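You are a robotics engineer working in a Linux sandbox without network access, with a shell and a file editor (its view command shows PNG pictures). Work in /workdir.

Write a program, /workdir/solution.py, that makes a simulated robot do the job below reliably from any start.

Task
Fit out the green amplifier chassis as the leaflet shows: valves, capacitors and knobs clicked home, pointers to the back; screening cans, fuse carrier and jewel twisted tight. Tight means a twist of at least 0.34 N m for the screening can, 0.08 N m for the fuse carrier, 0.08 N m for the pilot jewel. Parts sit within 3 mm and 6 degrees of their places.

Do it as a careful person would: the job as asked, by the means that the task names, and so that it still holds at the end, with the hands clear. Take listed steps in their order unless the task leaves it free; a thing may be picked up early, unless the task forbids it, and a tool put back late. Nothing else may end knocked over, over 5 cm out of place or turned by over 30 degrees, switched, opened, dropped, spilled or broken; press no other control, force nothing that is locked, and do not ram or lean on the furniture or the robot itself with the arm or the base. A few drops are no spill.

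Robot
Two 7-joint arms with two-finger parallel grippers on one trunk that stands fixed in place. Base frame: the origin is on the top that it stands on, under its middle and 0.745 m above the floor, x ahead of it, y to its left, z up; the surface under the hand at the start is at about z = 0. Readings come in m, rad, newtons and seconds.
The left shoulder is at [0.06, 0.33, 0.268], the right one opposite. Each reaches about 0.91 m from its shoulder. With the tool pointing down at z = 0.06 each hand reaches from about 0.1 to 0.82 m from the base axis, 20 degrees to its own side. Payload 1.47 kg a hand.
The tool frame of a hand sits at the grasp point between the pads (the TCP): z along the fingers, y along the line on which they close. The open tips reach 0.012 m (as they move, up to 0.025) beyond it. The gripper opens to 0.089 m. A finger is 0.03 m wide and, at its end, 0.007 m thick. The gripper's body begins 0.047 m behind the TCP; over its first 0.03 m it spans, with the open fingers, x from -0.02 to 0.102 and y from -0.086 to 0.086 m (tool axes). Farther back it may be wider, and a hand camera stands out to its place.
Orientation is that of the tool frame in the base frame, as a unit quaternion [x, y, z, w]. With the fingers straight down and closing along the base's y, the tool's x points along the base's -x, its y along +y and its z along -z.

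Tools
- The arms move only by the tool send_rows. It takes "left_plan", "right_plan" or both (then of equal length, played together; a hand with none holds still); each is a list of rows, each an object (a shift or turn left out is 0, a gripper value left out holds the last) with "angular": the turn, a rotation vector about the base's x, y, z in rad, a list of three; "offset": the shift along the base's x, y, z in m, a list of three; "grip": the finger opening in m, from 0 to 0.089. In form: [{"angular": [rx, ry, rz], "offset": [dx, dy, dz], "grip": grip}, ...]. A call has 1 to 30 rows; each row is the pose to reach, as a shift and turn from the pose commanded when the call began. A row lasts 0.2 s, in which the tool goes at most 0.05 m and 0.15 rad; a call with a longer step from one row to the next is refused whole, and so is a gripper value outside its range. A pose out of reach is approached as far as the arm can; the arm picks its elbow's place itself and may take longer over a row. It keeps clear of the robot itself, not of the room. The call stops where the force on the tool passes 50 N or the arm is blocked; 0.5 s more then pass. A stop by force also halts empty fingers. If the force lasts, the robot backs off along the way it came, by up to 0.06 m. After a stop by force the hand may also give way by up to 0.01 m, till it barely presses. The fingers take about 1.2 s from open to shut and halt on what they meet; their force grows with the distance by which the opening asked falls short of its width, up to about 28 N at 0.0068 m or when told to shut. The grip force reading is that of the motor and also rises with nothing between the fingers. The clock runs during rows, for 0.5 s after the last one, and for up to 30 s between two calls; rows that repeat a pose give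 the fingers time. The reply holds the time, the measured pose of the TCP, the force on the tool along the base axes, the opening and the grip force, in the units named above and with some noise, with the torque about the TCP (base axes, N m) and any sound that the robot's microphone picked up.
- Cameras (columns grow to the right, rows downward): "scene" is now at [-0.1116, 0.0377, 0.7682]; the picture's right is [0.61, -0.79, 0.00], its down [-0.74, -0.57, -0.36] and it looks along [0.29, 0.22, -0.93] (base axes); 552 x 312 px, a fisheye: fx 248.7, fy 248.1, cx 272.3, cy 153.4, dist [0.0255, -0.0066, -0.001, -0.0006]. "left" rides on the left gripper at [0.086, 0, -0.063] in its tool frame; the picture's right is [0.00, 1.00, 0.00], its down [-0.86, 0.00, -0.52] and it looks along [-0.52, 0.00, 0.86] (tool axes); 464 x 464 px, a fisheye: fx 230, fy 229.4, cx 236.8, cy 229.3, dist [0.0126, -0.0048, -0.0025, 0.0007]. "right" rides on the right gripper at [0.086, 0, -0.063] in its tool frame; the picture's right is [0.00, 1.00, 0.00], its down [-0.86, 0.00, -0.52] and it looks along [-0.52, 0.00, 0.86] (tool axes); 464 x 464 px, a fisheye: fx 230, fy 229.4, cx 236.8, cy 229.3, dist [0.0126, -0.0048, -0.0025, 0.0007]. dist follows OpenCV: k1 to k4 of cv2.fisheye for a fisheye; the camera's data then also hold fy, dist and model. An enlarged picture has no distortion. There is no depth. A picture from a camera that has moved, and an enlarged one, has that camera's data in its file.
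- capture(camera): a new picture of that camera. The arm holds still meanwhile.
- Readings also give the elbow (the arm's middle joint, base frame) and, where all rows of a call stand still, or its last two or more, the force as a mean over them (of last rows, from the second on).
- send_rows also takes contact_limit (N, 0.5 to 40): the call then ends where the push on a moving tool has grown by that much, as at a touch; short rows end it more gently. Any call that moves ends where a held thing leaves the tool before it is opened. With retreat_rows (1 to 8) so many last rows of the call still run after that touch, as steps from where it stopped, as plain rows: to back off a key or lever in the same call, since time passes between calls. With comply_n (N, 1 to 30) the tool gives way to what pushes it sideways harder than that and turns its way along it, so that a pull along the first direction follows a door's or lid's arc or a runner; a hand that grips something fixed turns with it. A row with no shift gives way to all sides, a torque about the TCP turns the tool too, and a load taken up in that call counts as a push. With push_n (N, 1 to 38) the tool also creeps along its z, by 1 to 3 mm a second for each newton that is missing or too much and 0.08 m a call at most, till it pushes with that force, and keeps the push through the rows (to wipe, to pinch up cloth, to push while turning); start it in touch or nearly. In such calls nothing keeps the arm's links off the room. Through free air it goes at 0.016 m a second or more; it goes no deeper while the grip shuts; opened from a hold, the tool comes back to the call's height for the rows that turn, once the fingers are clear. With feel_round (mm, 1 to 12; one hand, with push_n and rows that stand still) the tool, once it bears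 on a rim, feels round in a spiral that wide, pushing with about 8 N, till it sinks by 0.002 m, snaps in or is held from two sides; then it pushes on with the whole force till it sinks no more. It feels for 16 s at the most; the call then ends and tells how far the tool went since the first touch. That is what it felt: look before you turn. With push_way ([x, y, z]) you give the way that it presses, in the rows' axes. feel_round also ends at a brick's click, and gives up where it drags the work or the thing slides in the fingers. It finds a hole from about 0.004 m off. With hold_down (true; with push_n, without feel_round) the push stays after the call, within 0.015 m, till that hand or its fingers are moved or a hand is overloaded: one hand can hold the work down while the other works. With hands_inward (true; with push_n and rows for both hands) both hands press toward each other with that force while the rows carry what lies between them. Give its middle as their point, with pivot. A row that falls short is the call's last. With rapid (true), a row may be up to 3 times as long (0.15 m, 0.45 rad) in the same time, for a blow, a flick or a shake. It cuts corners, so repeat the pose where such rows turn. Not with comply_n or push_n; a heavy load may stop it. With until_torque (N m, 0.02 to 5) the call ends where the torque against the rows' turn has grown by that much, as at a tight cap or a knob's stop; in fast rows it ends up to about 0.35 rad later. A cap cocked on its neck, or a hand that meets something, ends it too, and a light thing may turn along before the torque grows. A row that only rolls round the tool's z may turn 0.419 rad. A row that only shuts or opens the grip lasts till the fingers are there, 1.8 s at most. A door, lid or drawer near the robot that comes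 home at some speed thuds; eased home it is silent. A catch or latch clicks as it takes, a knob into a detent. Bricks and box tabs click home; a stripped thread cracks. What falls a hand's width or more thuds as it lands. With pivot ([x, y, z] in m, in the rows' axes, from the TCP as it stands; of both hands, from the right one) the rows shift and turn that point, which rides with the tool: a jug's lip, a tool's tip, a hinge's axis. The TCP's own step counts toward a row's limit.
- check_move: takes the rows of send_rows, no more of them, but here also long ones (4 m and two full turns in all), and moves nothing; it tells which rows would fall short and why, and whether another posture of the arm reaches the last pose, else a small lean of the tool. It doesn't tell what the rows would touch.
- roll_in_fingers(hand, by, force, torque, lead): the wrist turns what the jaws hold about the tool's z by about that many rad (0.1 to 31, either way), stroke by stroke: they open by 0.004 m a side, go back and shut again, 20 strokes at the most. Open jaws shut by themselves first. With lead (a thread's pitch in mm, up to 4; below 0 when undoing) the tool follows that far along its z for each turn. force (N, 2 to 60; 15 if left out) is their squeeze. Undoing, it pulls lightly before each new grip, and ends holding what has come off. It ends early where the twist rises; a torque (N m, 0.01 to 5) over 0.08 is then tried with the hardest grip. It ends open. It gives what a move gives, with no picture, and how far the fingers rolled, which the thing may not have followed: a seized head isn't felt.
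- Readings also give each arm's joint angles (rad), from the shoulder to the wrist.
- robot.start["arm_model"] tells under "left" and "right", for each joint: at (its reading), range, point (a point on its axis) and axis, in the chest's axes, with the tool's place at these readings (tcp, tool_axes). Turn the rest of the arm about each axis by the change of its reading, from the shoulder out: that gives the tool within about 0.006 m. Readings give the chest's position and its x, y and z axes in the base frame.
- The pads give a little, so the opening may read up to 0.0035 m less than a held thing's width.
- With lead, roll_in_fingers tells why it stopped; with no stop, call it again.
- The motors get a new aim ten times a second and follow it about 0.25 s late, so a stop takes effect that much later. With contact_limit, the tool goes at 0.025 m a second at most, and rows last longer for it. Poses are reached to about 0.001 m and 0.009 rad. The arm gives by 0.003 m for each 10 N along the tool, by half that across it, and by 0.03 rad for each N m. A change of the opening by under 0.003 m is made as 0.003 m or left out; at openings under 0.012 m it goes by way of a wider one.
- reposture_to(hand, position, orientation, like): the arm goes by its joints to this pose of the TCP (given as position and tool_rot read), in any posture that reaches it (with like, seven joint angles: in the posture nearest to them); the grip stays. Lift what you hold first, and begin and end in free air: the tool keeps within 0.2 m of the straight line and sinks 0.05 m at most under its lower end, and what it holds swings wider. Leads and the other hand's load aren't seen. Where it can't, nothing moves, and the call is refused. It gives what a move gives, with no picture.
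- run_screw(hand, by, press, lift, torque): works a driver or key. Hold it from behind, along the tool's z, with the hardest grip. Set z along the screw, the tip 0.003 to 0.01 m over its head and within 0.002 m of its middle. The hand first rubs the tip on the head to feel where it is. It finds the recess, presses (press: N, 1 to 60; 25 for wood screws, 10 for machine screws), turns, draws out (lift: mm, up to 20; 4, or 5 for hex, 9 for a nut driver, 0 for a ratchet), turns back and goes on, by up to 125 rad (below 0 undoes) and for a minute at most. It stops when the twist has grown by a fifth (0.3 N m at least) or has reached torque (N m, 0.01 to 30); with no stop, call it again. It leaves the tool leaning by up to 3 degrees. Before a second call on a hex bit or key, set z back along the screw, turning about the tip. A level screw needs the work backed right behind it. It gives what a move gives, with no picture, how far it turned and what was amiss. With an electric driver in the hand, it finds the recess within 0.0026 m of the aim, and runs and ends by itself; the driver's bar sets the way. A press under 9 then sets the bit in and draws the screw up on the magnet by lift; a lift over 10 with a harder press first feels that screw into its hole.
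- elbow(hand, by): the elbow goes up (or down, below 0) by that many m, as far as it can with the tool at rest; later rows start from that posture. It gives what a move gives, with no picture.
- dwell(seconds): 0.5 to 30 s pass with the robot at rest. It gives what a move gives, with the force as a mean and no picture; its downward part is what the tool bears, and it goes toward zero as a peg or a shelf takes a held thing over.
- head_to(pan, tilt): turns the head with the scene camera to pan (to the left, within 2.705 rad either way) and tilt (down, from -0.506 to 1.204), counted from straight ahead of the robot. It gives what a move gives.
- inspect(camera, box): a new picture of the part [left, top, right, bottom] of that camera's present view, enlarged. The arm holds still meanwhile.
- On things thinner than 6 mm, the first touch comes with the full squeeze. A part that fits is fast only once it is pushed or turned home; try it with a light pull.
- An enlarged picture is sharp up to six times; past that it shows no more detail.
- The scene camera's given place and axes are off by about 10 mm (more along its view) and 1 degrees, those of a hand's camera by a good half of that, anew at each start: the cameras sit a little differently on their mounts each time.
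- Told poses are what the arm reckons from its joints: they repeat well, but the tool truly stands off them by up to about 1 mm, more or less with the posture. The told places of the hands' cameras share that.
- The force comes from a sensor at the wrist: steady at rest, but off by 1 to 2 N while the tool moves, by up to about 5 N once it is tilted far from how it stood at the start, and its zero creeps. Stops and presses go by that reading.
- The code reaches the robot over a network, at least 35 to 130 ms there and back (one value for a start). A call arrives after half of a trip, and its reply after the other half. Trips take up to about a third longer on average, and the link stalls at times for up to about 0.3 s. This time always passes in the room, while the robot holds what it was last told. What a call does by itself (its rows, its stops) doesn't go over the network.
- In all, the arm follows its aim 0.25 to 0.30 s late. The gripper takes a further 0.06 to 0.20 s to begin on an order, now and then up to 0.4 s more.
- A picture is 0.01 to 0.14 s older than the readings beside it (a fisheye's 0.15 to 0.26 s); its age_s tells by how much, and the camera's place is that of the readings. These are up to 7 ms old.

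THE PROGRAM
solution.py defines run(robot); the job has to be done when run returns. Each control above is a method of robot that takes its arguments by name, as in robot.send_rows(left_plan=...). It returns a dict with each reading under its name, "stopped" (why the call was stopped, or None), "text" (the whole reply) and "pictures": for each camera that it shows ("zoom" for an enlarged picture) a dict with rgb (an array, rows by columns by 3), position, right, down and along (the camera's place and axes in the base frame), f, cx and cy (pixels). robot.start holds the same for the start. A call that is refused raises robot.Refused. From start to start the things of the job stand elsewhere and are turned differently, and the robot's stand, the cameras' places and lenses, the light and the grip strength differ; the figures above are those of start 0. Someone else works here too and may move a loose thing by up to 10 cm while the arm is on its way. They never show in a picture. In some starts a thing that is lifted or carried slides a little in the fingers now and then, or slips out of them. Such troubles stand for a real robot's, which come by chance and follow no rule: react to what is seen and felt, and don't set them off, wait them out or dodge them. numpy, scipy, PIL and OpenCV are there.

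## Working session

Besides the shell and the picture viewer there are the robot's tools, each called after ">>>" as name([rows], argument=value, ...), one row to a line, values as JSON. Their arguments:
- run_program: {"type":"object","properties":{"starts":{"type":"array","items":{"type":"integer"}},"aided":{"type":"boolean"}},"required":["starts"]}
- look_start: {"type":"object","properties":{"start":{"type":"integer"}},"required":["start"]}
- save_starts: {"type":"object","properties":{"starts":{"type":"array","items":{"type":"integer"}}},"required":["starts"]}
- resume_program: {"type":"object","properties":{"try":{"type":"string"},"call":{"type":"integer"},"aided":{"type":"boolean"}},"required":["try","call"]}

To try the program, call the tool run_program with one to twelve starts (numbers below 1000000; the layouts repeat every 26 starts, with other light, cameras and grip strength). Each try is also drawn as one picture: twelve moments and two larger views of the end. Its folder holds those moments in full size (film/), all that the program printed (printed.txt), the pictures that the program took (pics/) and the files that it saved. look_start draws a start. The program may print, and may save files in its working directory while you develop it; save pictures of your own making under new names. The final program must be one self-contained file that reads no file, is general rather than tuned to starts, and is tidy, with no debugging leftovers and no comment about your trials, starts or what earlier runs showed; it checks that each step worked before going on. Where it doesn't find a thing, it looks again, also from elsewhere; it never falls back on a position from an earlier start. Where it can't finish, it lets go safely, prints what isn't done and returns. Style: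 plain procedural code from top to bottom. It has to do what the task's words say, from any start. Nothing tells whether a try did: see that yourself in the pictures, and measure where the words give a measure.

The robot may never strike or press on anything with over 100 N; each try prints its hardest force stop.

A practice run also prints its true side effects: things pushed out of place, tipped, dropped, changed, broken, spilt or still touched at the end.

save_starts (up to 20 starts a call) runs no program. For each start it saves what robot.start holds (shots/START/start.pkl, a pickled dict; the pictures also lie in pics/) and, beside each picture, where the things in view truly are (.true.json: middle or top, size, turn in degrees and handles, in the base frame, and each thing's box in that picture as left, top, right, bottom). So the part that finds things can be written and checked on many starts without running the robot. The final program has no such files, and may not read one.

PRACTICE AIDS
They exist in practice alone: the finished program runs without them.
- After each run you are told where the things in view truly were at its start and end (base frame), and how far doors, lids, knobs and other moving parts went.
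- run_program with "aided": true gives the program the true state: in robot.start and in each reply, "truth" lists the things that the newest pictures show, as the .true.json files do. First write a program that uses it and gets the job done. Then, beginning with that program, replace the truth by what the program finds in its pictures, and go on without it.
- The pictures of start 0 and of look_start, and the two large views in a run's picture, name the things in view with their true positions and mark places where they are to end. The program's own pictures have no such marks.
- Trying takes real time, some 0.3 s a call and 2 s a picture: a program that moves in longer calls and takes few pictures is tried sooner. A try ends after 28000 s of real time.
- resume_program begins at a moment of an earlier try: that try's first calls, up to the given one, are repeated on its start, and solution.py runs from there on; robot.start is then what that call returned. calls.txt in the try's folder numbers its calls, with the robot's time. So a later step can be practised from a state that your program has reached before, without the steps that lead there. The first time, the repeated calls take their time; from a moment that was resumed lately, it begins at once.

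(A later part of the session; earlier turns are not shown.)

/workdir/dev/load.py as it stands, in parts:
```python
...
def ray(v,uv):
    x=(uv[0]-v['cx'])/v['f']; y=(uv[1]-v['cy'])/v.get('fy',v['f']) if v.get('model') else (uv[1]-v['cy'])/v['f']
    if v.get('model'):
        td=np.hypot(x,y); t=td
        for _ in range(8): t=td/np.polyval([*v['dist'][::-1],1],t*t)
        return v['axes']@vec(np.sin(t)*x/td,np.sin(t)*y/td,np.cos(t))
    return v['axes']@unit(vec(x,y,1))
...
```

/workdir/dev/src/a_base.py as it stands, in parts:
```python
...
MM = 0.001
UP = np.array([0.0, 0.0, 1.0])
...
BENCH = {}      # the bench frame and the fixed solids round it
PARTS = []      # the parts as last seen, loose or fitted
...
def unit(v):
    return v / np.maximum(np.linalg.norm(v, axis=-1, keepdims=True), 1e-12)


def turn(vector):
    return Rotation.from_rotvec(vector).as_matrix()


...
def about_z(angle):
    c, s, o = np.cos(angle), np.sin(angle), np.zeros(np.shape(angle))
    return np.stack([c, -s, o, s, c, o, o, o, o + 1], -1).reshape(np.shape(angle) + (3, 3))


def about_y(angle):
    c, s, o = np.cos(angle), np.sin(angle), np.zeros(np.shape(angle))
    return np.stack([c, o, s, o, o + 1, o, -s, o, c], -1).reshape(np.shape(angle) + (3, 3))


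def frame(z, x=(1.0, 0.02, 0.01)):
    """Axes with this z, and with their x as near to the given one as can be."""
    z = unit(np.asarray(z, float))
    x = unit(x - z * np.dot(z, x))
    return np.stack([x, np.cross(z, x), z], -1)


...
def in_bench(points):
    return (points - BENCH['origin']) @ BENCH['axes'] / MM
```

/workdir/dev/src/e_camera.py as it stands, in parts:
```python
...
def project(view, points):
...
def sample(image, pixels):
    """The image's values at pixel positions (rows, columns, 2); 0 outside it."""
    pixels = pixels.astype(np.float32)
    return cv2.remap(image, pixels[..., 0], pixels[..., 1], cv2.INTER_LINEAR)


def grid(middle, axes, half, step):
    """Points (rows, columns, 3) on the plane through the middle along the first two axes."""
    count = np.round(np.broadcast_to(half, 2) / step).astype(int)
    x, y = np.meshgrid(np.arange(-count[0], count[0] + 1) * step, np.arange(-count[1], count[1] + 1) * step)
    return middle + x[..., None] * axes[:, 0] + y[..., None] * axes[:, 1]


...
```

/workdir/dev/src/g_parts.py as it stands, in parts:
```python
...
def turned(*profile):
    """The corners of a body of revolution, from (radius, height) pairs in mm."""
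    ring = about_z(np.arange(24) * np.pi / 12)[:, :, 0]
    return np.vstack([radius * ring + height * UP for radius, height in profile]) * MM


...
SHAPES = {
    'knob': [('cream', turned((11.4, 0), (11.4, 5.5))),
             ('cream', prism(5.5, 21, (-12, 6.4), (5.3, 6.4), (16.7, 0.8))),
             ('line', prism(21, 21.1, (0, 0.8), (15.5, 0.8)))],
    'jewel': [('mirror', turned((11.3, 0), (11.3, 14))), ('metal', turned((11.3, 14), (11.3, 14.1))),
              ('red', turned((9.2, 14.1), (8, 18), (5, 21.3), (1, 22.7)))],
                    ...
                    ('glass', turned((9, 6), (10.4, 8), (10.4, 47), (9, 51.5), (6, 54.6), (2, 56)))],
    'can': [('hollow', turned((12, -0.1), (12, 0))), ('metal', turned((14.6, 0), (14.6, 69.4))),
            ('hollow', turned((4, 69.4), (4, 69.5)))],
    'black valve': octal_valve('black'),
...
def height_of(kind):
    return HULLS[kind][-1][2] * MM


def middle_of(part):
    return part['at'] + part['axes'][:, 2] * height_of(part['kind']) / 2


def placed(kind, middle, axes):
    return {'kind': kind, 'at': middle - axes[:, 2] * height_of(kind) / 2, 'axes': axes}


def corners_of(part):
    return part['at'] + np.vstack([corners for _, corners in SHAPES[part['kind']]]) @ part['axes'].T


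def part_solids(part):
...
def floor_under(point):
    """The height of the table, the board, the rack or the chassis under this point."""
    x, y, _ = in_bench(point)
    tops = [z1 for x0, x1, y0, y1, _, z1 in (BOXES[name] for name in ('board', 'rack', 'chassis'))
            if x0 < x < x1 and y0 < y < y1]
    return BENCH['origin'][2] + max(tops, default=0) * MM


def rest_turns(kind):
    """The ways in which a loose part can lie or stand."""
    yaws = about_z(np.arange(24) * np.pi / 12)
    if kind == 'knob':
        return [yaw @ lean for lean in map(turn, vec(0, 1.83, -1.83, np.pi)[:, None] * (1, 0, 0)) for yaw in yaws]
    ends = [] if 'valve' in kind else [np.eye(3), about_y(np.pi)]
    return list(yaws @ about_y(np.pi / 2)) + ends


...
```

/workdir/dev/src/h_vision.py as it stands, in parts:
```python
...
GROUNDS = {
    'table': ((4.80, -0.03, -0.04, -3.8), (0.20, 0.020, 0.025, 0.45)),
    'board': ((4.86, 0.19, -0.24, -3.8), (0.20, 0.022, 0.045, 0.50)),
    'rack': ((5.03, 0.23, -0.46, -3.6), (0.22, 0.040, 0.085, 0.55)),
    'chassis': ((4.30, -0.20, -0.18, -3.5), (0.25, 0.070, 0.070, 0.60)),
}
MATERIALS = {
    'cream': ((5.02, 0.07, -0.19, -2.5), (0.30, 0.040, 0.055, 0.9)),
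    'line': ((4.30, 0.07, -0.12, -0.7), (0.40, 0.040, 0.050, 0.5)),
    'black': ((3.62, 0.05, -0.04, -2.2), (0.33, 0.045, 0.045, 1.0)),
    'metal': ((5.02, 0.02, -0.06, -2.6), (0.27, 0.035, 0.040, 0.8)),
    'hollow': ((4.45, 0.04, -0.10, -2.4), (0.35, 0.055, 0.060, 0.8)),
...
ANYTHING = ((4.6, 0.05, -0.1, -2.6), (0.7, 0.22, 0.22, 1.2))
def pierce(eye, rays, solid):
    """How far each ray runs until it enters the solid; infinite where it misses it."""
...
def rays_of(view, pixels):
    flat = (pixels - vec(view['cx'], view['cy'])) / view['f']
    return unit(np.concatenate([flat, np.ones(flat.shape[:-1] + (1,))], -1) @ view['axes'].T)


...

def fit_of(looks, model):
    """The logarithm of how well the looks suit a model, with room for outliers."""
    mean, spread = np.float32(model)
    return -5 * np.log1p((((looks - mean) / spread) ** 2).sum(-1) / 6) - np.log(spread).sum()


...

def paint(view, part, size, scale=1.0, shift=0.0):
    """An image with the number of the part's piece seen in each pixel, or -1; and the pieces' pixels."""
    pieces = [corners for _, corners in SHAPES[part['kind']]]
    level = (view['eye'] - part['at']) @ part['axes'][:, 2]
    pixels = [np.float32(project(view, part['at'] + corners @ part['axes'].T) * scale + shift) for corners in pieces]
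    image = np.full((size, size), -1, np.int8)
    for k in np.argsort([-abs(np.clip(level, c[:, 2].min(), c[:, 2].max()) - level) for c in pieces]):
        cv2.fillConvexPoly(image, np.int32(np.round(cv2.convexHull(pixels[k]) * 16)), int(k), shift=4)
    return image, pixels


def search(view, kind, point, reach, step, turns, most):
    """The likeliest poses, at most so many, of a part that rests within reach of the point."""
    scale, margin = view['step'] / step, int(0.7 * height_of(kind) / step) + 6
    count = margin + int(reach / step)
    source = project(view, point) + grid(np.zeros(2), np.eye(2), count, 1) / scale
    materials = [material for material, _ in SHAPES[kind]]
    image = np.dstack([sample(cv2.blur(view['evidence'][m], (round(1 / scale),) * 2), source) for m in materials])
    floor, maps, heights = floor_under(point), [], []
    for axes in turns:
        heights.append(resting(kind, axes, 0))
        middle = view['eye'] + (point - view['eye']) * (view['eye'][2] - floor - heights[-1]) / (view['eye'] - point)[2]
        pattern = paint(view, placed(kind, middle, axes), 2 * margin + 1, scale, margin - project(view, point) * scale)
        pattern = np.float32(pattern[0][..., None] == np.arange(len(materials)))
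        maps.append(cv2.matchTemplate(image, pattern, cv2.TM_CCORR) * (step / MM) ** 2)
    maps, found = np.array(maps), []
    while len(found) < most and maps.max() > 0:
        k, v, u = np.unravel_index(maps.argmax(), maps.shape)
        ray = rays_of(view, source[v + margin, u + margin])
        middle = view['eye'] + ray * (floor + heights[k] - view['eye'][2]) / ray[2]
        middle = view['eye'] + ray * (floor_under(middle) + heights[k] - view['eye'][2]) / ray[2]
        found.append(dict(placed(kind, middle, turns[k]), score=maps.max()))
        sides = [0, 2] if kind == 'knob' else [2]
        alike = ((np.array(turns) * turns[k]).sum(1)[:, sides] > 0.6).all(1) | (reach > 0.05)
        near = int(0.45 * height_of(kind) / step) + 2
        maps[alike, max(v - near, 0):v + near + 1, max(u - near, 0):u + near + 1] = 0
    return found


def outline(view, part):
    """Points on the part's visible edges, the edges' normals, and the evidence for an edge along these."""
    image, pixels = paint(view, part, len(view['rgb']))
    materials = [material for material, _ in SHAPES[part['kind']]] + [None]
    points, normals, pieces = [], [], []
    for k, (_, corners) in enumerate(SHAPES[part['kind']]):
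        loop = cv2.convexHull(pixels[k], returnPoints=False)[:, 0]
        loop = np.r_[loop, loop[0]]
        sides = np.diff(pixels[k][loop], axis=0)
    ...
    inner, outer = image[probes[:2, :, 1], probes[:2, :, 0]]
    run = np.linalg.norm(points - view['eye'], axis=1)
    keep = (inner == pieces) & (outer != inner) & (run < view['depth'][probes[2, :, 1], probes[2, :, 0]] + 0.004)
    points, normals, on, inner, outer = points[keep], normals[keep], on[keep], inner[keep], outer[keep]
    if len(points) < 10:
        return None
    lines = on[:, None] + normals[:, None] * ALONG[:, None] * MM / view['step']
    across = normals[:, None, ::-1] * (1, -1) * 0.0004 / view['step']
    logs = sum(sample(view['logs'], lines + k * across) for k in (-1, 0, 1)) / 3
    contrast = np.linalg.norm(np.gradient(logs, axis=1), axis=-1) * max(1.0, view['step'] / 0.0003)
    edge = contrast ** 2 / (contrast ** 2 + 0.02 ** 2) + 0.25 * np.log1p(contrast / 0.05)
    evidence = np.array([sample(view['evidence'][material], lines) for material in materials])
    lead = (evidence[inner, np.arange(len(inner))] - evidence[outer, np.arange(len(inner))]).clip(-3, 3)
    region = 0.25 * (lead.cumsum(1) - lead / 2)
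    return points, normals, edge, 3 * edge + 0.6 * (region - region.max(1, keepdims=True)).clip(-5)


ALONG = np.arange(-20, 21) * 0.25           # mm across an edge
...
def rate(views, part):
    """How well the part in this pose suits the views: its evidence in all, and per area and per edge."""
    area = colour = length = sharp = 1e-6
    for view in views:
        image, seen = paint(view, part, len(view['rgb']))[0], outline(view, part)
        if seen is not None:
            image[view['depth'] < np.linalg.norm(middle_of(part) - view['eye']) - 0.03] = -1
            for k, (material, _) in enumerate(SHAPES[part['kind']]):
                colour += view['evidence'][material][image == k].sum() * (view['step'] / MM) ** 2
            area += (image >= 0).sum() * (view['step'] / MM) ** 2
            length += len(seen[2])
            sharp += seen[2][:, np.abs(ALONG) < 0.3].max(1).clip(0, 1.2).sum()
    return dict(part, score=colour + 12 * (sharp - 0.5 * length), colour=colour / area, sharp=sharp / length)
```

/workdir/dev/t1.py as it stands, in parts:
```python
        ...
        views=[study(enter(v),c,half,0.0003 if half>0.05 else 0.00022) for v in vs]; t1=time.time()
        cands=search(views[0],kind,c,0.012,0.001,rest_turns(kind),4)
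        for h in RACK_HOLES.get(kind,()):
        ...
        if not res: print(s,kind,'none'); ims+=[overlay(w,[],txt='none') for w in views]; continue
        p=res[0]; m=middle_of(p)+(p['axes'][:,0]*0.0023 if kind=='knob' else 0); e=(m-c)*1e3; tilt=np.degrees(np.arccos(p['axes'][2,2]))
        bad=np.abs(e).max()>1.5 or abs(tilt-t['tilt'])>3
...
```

View /workdir/dev/v.png

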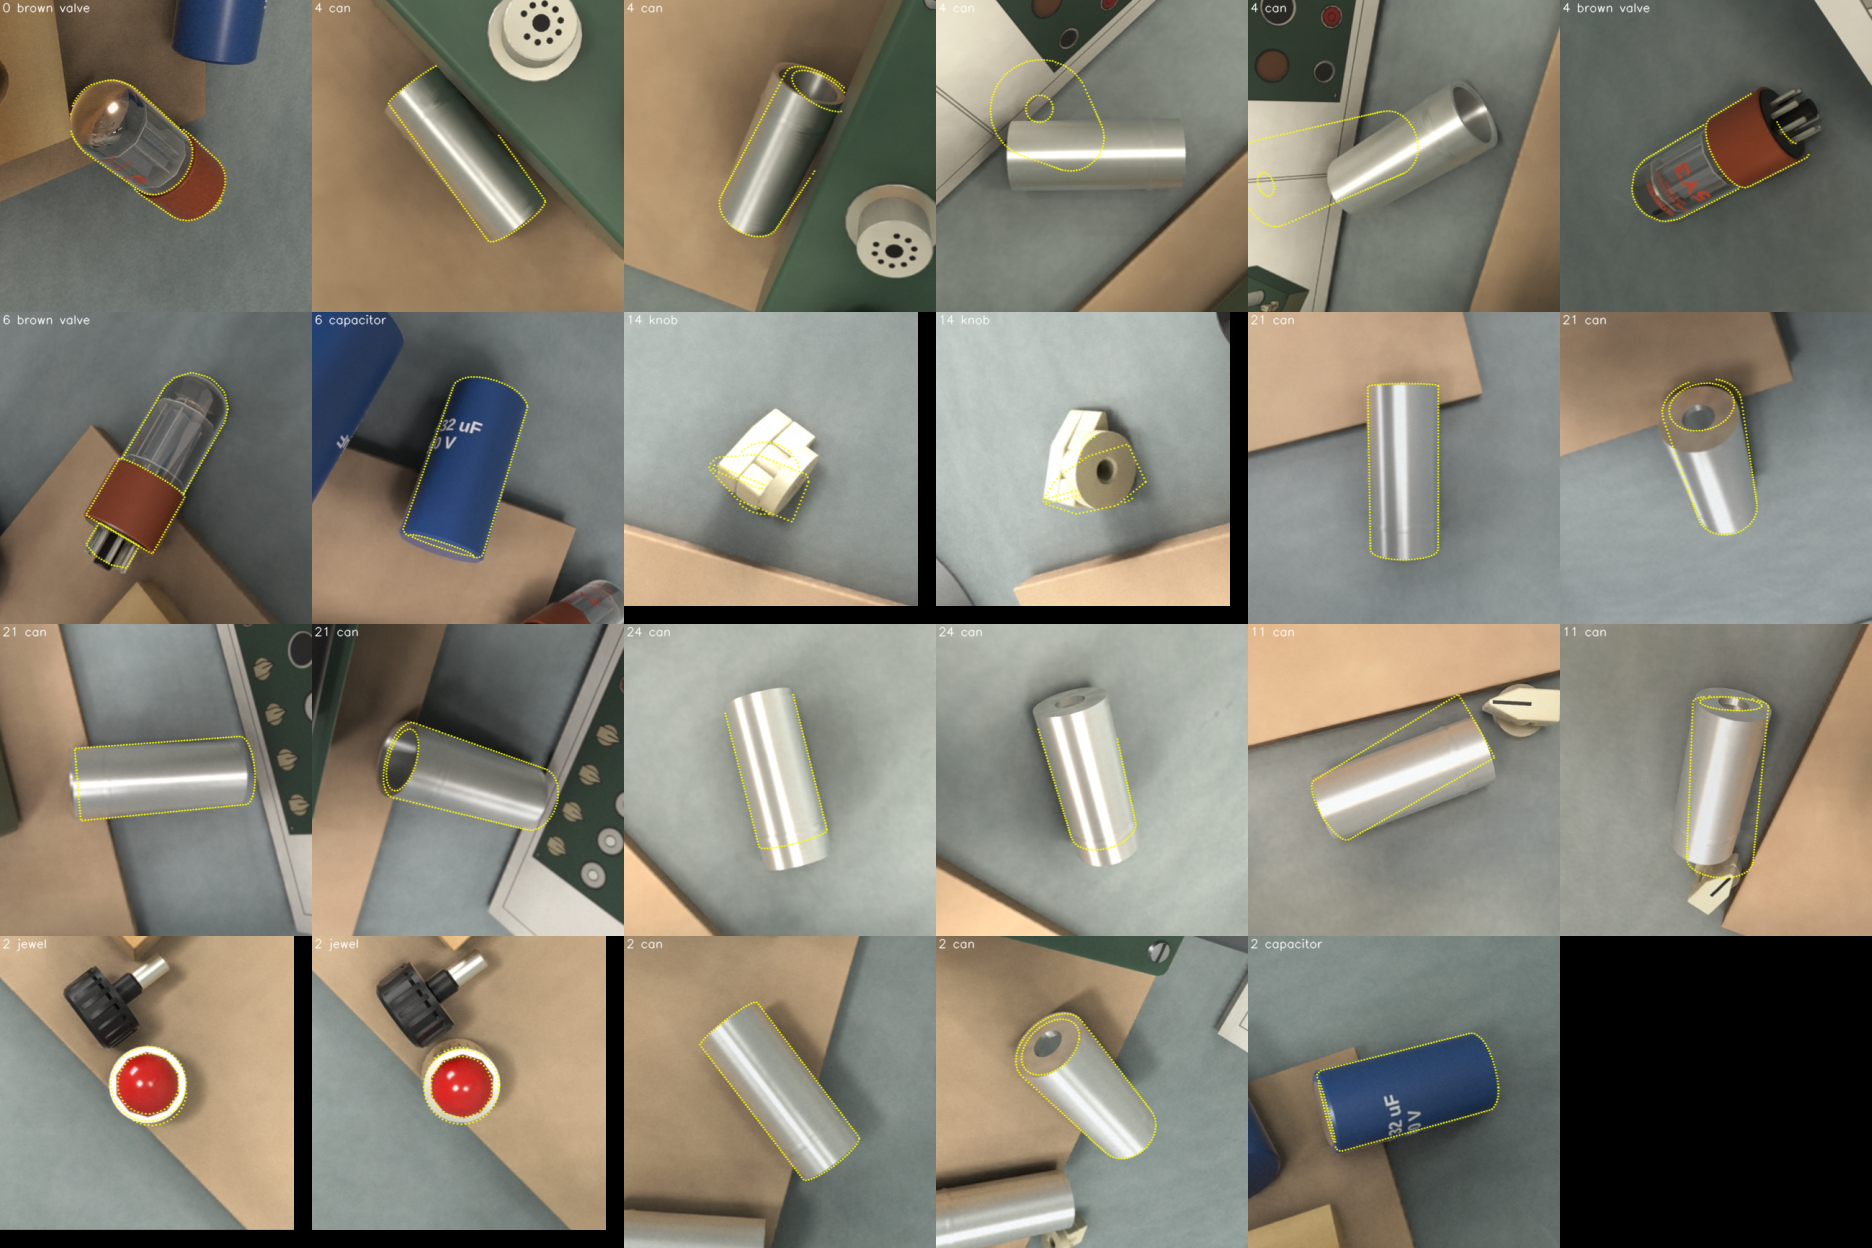

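```bash
cd /workdir; python3 - <<'EOF'
s=open('/workdir/dev/src/h_vision.py').read()
i=s.index('def fit_of('); j=s.index('def paint(')
s=s[:i]+'''def fit_of(looks, valid, model):
    """The logarithm of how well the valid looks suit a model, with room for outliers."""
    mean, spread = np.float32(model)
    return -5 * np.log1p((valid * ((looks - mean) / spread) ** 2).sum(-1) / 6) - valid @ np.log(spread)


def blur(image, sigma):
    return cv2.GaussianBlur(np.float32(image), (0, 0), sigma)


def grounds_in(view, gripper):
    """A coarse map of the view: the distance to the fixed thing in each pixel, and which ground it is."""
    rays = rays_of(view, np.dstack(np.meshgrid(*[(np.arange(100) + 0.5) * len(view['rgb']) / 100 - 0.5] * 2)))
    depth, ground = -view['eye'][2] / rays[..., 2].clip(None, -0.01), np.zeros((100, 100), int)
    others = [solid for part in PARTS if part.get('fitted') for solid in part_solids(part)]
    for name, solid in [*BENCH['solids'].items(), *enumerate(others + gripper)]:
        run = pierce(view['eye'], rays, solid)
        ground[run < depth] = list(GROUNDS).index(name) if name in GROUNDS else -1
        depth = np.minimum(depth, run)
    x, y, _ = in_bench(view['eye'] + depth[..., None] * rays).transpose(2, 0, 1)
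    return depth, np.where((y > -370) & (np.abs(x) < 700), ground, -1)


def balance(looks, ground, step):
    """The smooth offset by which light and camera shift the looks of the known grounds."""
    off = (cv2.resize(looks, (100, 100), interpolation=cv2.INTER_AREA) - np.float32(list(GROUNDS.values()))[ground, 0])
    weight = (ground >= 0) / (1 + np.exp(3 * off[..., 3]))
    if weight.sum() < 20:
        return 0
    local = whole = np.median(off[weight > 0.5 * weight.max()], 0)
    for _ in range(3):
        trust = weight / (1 + (((off - local) / (0.3, 0.03, 0.04, 0.6)) ** 2).sum(-1)) ** 2
        sigma = 0.018 / step / len(looks) * 100
        local = (blur(off * trust[..., None], sigma) + 0.004 * whole) / (blur(trust, sigma)[..., None] + 0.004)
    return cv2.resize(np.float32(local * (1, 1, 1, 0)), looks.shape[:2])


def study(picture, point, half, step):
    """The picture redrawn to face the point at step metres a pixel, with each material's evidence."""
    count, reach = int(half / step), np.linalg.norm(point - picture['eye'])
    view = dict(eye=picture['eye'], axes=frame(point - picture['eye'], picture['axes'][:, 0]), f=reach / step,
                cx=count, cy=count, step=step)
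    source = project(picture, grid(point, view['axes'], count * step, step))
    view['rgb'], size = sample(picture['rgb'], source), (2 * count + 1,) * 2
    inside = ((source > 3) & (source < len(picture['rgb']) - 4)).all(-1)
    depth, ground = grounds_in(view, picture['gripper'])
    ground[cv2.resize(np.float32(inside), (100, 100), interpolation=cv2.INTER_AREA) < 0.99] = -1
    logs = np.log(blur(view['rgb'], 0.8) + 8)
    down, right = np.gradient(blur(logs, 0.0003 / step) * np.float32(MM / step), axis=(0, 1))
    slope = np.sqrt((right ** 2 + down ** 2).mean(-1))
    looks = np.dstack([logs.mean(-1), logs[..., 0] - logs[..., 1], logs[..., 2] - logs[..., 1],
                       np.log(blur(slope, 0.0007 / step) + 0.01)])
    looks -= balance(looks, ground, step)
    valid = np.float32(np.dstack([inside] + [inside & (view['rgb'].max(-1) < 250)] * 3))
    ground = cv2.resize(ground, size, interpolation=cv2.INTER_NEAREST)
    known = np.float32(ground >= 0)
    plain = fit_of(looks, valid, ANYTHING) - 2.5 * known
    for k, model in enumerate(GROUNDS.values()):
        near = cv2.dilate(np.uint8(ground == k), np.ones((int(0.008 / step),) * 2)) > 0
        plain[near] = np.maximum(plain[near], fit_of(looks[near], valid[near], model))
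    most = np.where(ground < 0, 0.5, 3) * inside
    evidence = {name: np.float32((fit_of(looks, valid, model) - plain).clip(-3 * inside, most))
                for name, model in MATERIALS.items()}
    evidence['mirror'] = evidence[None] = np.zeros(size, np.float32)
    noise = np.percentile(slope[inside], 25).clip(0.008, 0.04) if inside.any() else 0.04
    edges = np.dstack([(right ** 2 - down ** 2).mean(-1), 2 * (right * down).mean(-1)])
    edges *= (inside / (slope ** 2 + (4 * noise) ** 2))[..., None]
    return dict(view, logs=logs, looks=looks, evidence=evidence, noise=noise, edges=edges, ground=ground,
                depth=cv2.resize(depth, size, interpolation=cv2.INTER_NEAREST) * inside)


'''+s[j:]
i=s.index('def search('); j=s.index('def outline(')
s=s[:i]+'''def on_floor(view, kind, ray, axes, floor=None):
    """The part, turned like this, where the ray through its middle lets it rest."""
    height = -corners_of(placed(kind, np.zeros(3), axes))[:, 2].min()
    if floor is None:
        floor = floor_under(view['eye'] + ray * (height + 0.006 - view['eye'][2]) / ray[2])
    return placed(kind, view['eye'] + ray * (height + floor - view['eye'][2]) / ray[2], axes)


def search(view, kind, point, reach, step, turns, most):
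    """The likeliest poses, at most so many, of a part that rests within reach of the point."""
    scale, margin = view['step'] / step, int(0.62 * height_of(kind) / step) + int(0.008 / step)
    source = project(view, point) + grid(np.zeros(2), np.eye(2), margin + int(reach / step), 1) / scale
    colours = np.dstack([view['evidence'][material] for material, _ in SHAPES[kind]])
    colours, edges = [sample(cv2.blur(image, (round(1 / scale),) * 2), source) for image in (colours, view['edges'])]
    maps = []
    for axes in turns:
        part = on_floor(view, kind, unit(point - view['eye']), axes)
        pieces = paint(view, part, 2 * margin + 1, scale, margin - project(view, point) * scale)[0]
        down, right = np.gradient(blur(pieces >= 0, 0.8))
        rim = np.dstack([right ** 2 - down ** 2, 2 * right * down]) / (np.hypot(right, down)[..., None] + 1e-3)
        inner = np.float32(pieces[..., None] == np.arange(colours.shape[-1]))
        maps.append(cv2.matchTemplate(colours, inner, cv2.TM_CCORR) * (step / MM) ** 2
                    + cv2.matchTemplate(edges, rim, cv2.TM_CCORR) * 20 * step / MM)
    maps, found = np.array(maps), []
    while len(found) < most and maps.max() > 0:
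        k, v, u = np.unravel_index(maps.argmax(), maps.shape)
        found.append(dict(on_floor(view, kind, rays_of(view, source[v + margin, u + margin]), turns[k]),
                          score=maps.max()))
        sides = [0, 2] if kind == 'knob' else [2]
        alike = ((np.array(turns) * turns[k]).sum(1)[:, sides] > 0.6).all(1) | (reach > 0.05)
        near = int(0.45 * height_of(kind) / step) + 2
        maps[alike, max(v - near, 0):v + near + 1, max(u - near, 0):u + near + 1] = 0
    return found


def leanings(view, part):
    """The pose itself, and the ways in which a long part may lean on the board's edge near there."""
    axis, middle, poses = part['axes'][:, 2], middle_of(part), [part]
    low, high = (floor_under(middle + side * 0.6 * height_of(part['kind']) * axis) for side in (-1, 1))
    if abs(axis[2]) < 0.5 and abs(high - low) > 0.005:
        poses += [on_floor(view, part['kind'], unit(middle - view['eye']),
                           turn(np.cross(axis, UP) * lean * np.sign(high - low)) @ part['axes'], min(low, high))
                  for lean in (0.19, 0.32)]
    return poses


'''+s[j:]
s=s.replace('''    logs = sum(sample(view['logs'], lines + k * across) for k in (-1, 0, 1)) / 3
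    contrast = np.linalg.norm(np.gradient(logs, axis=1), axis=-1) * max(1.0, view['step'] / 0.0003)
    edge = contrast ** 2 / (contrast ** 2 + 0.02 ** 2) + 0.25 * np.log1p(contrast / 0.05)
''','''    logs = sum(sample(view['logs'], lines + k * across) for k in (-2, -1, 0, 1, 2)) / 5
    contrast = np.sqrt((np.gradient(logs, ALONG, axis=1) ** 2).mean(-1)) / view['noise']
    edge = 0.7 * contrast ** 2 / (contrast ** 2 + 3 ** 2) + 0.15 * np.log1p(contrast / 5)
''')
s=s.replace("3 * edge + 0.6","4 * edge + 0.6")
s=s.replace("sharp += seen[2][:, np.abs(ALONG) < 0.3].max(1).clip(0, 1.2).sum()","sharp += seen[2][:, np.abs(ALONG) < 0.3].max(1).clip(0, 1).sum()")
s=s.replace("colour + 12 * (sharp - 0.5 * length)","colour + 25 * (sharp - 0.45 * length)")
open('/workdir/dev/src/h_vision.py','w').write(s)
s=open('/workdir/dev/src/g_parts.py').read()
i=s.index('def rest_turns(')
s=s[:i]+'''def rest_turns(kind, count):
    """The ways in which a loose part can lie or stand, in so many headings."""
    yaws = about_z(np.arange(count) * 2 * np.pi / count)
    if kind == 'knob':
        return [yaw @ turn([lean, 0, 0]) for lean in (0, 1.8, -1.8, np.pi) for yaw in yaws[::2]]
    return list(yaws @ about_y(np.pi / 2)) + ([] if 'valve' in kind else [np.eye(3), about_y(np.pi)])


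'''
s=s.replace("""    'can': [('hollow', turned((12, -0.1), (12, 0))), ('metal', turned((14.6, 0), (14.6, 69.4))),
            ('hollow', turned((4, 69.4), (4, 69.5)))],""","""    'can': [('hollow', turned((12, -0.2), (12, -0.1))), ('metal', turned((14.6, 0), (14.6, 69.3))),
            ('mirror', turned((14.6, 69.3), (14.6, 69.4))), ('hollow', turned((5, 69.4), (5, 69.5)))],""")
s=s.replace("return BENCH['origin'][2] + max(tops, default=0) * MM","return max(tops, default=0) * MM")
open('/workdir/dev/src/g_parts.py','w').write(s)
s=open('/workdir/dev/t1.py').read()
s=s.replace("cands=search(views[0],kind,c,0.012,0.001,rest_turns(kind),4)","cands=[q for p in search(views[0],kind,c,0.012,0.001,rest_turns(kind,72),4) for q in leanings(views[0],p)]")
s=s.replace("        p=res[0];","        res=res[:1]+[r for r in res if r['axes'][:,2]@res[0]['axes'][:,2]<0.8 or (kind=='knob' and r['axes'][:,0]@res[0]['axes'][:,0]<0.8)]; p=res[0];")
open('/workdir/dev/t1.py','w').write(s)
EOF
python3 dev/t1.py > /tmp/t1.txt; grep -c . /tmp/t1.txt; grep -E '^!!|none' /tmp/t1.txt | grep -v small | cut -c1-112; grep -E " can |capac" /tmp/t1.txt | awk '{for(i=1;i<=NF;i++) if($i=="score") printf "%s:%d ",$(i-1),$(i+1)-$(i+3)}'
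```

```text
126
!!  0 can          n2 [ 0.2 -0.3  0.4] tilt 103/79 score 12947 next 12533 col 2.14 sharp 0.85 t 0.35 0.35 0.20
!!  0 brown valve  n1 [-3.2 -0.3  2.5] tilt 88/91 score 6552 next 0 col 1.87 sharp 0.97 t 0.17 0.37 0.04
!!  0 black valve  n2 [ 0.2  0.6 -1.6] tilt 89/91 score 18713 next 8755 col 2.65 sharp 0.93 t 0.36 0.37 0.13
!!  4 knob         n2 [-1.6  1.5 -0.7] tilt 0/0 score 5948 next 3577 col 2.39 sharp 0.97 t 0.33 0.28 0.06
!!  4 can          n2 [0.2 1.7 2.1] tilt 94/90 score 8478 next 7661 col 1.43 sharp 0.77 t 0.36 0.34 0.09
!!  4 can          n2 [-1.8 -0.2 -0.1] tilt 92/90 score 10939 next 10082 col 1.68 sharp 0.87 t 0.35 0.34 0.19
!!  4 can          n2 [-1.5 -0.6  0.2] tilt 91/90 score 12682 next 12649 col 2.13 sharp 0.95 t 0.34 0.33 0.09
!!  4 brown valve  n1 [-2.9 -1.1  0.5] tilt 90/91 score 5924 next 216 col 1.82 sharp 0.98 t 0.17 0.38 0.02
!!  4 capacitor    n2 [-1.6 -1.5 -0.3] tilt 89/90 score 16678 next 15713 col 2.36 sharp 0.98 t 0.35 0.21 0.12
!!  6 brown valve  n1 [ 0.2  0.2 -2.2] tilt 101/107 score 8338 next 0 col 2.13 sharp 0.93 t 0.18 0.35 0.04
!!  6 capacitor    n1 [-0.7 -0.2 -0.1] tilt 71/108 score 9072 next 8598 col 2.47 sharp 0.97 t 0.17 0.23 0.12
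!!  6 black valve  n2 [-1.  -0.2 -1. ] tilt 88/91 score 18942 next 6796 col 2.66 sharp 0.96 t 0.36 0.34 0.13
!! 14 can          n2 [-0.   0.   1.8] tilt 92/91 score 12967 next 11794 col 2.11 sharp 0.89 t 0.33 0.31 0.18
!! 21 can          n2 [1.6 0.3 3.1] tilt 101/103 score 10982 next 10103 col 1.70 sharp 0.80 t 0.24 0.24 0.13
!! 21 can          n2 [-0.9  0.3  1.9] tilt 92/91 score 11943 next 11484 col 2.17 sharp 0.90 t 0.30 0.30 0.17
!! 21 black valve  n2 [ 0.1  0.3 -1.6] tilt 91/91 score 18812 next 8120 col 2.57 sharp 0.96 t 0.36 0.35 0.26
!! 24 fuse         n1 [2.2 0.3 1.5] tilt 93/90 score 2980 next 2389 col 2.91 sharp 0.98 t 0.16 0.17 0.03
!!  2 jewel        n2 [ 0.4 -0.4  1.8] tilt 8/0 score 5421 next 2397 col 2.30 sharp 1.00 t 0.28 0.12 0.07
90/90:275 92/90:929 103/79:414 89/90:843 89/90:2814 94/90:817 92/90:857 91/90:33 89/90:965 90/90:1348 90/90:977 91/90:1854 92/90:1186 71/108:474 74/74:1822 103/102:1570 90/90:110 92/91:1173 89/90:1165 87/90:868 79/78:1123 101/103:879 92/91:459 90/90:1084 90/90:668 91/91:1365 90/90:14 90/90:5 88/90:1471 90/90:1116 90/90:2252 92/90:927 89/90:2786 90/90:1162 91/90:306 90/89:1755 91/90:2097 75/75:479 
```

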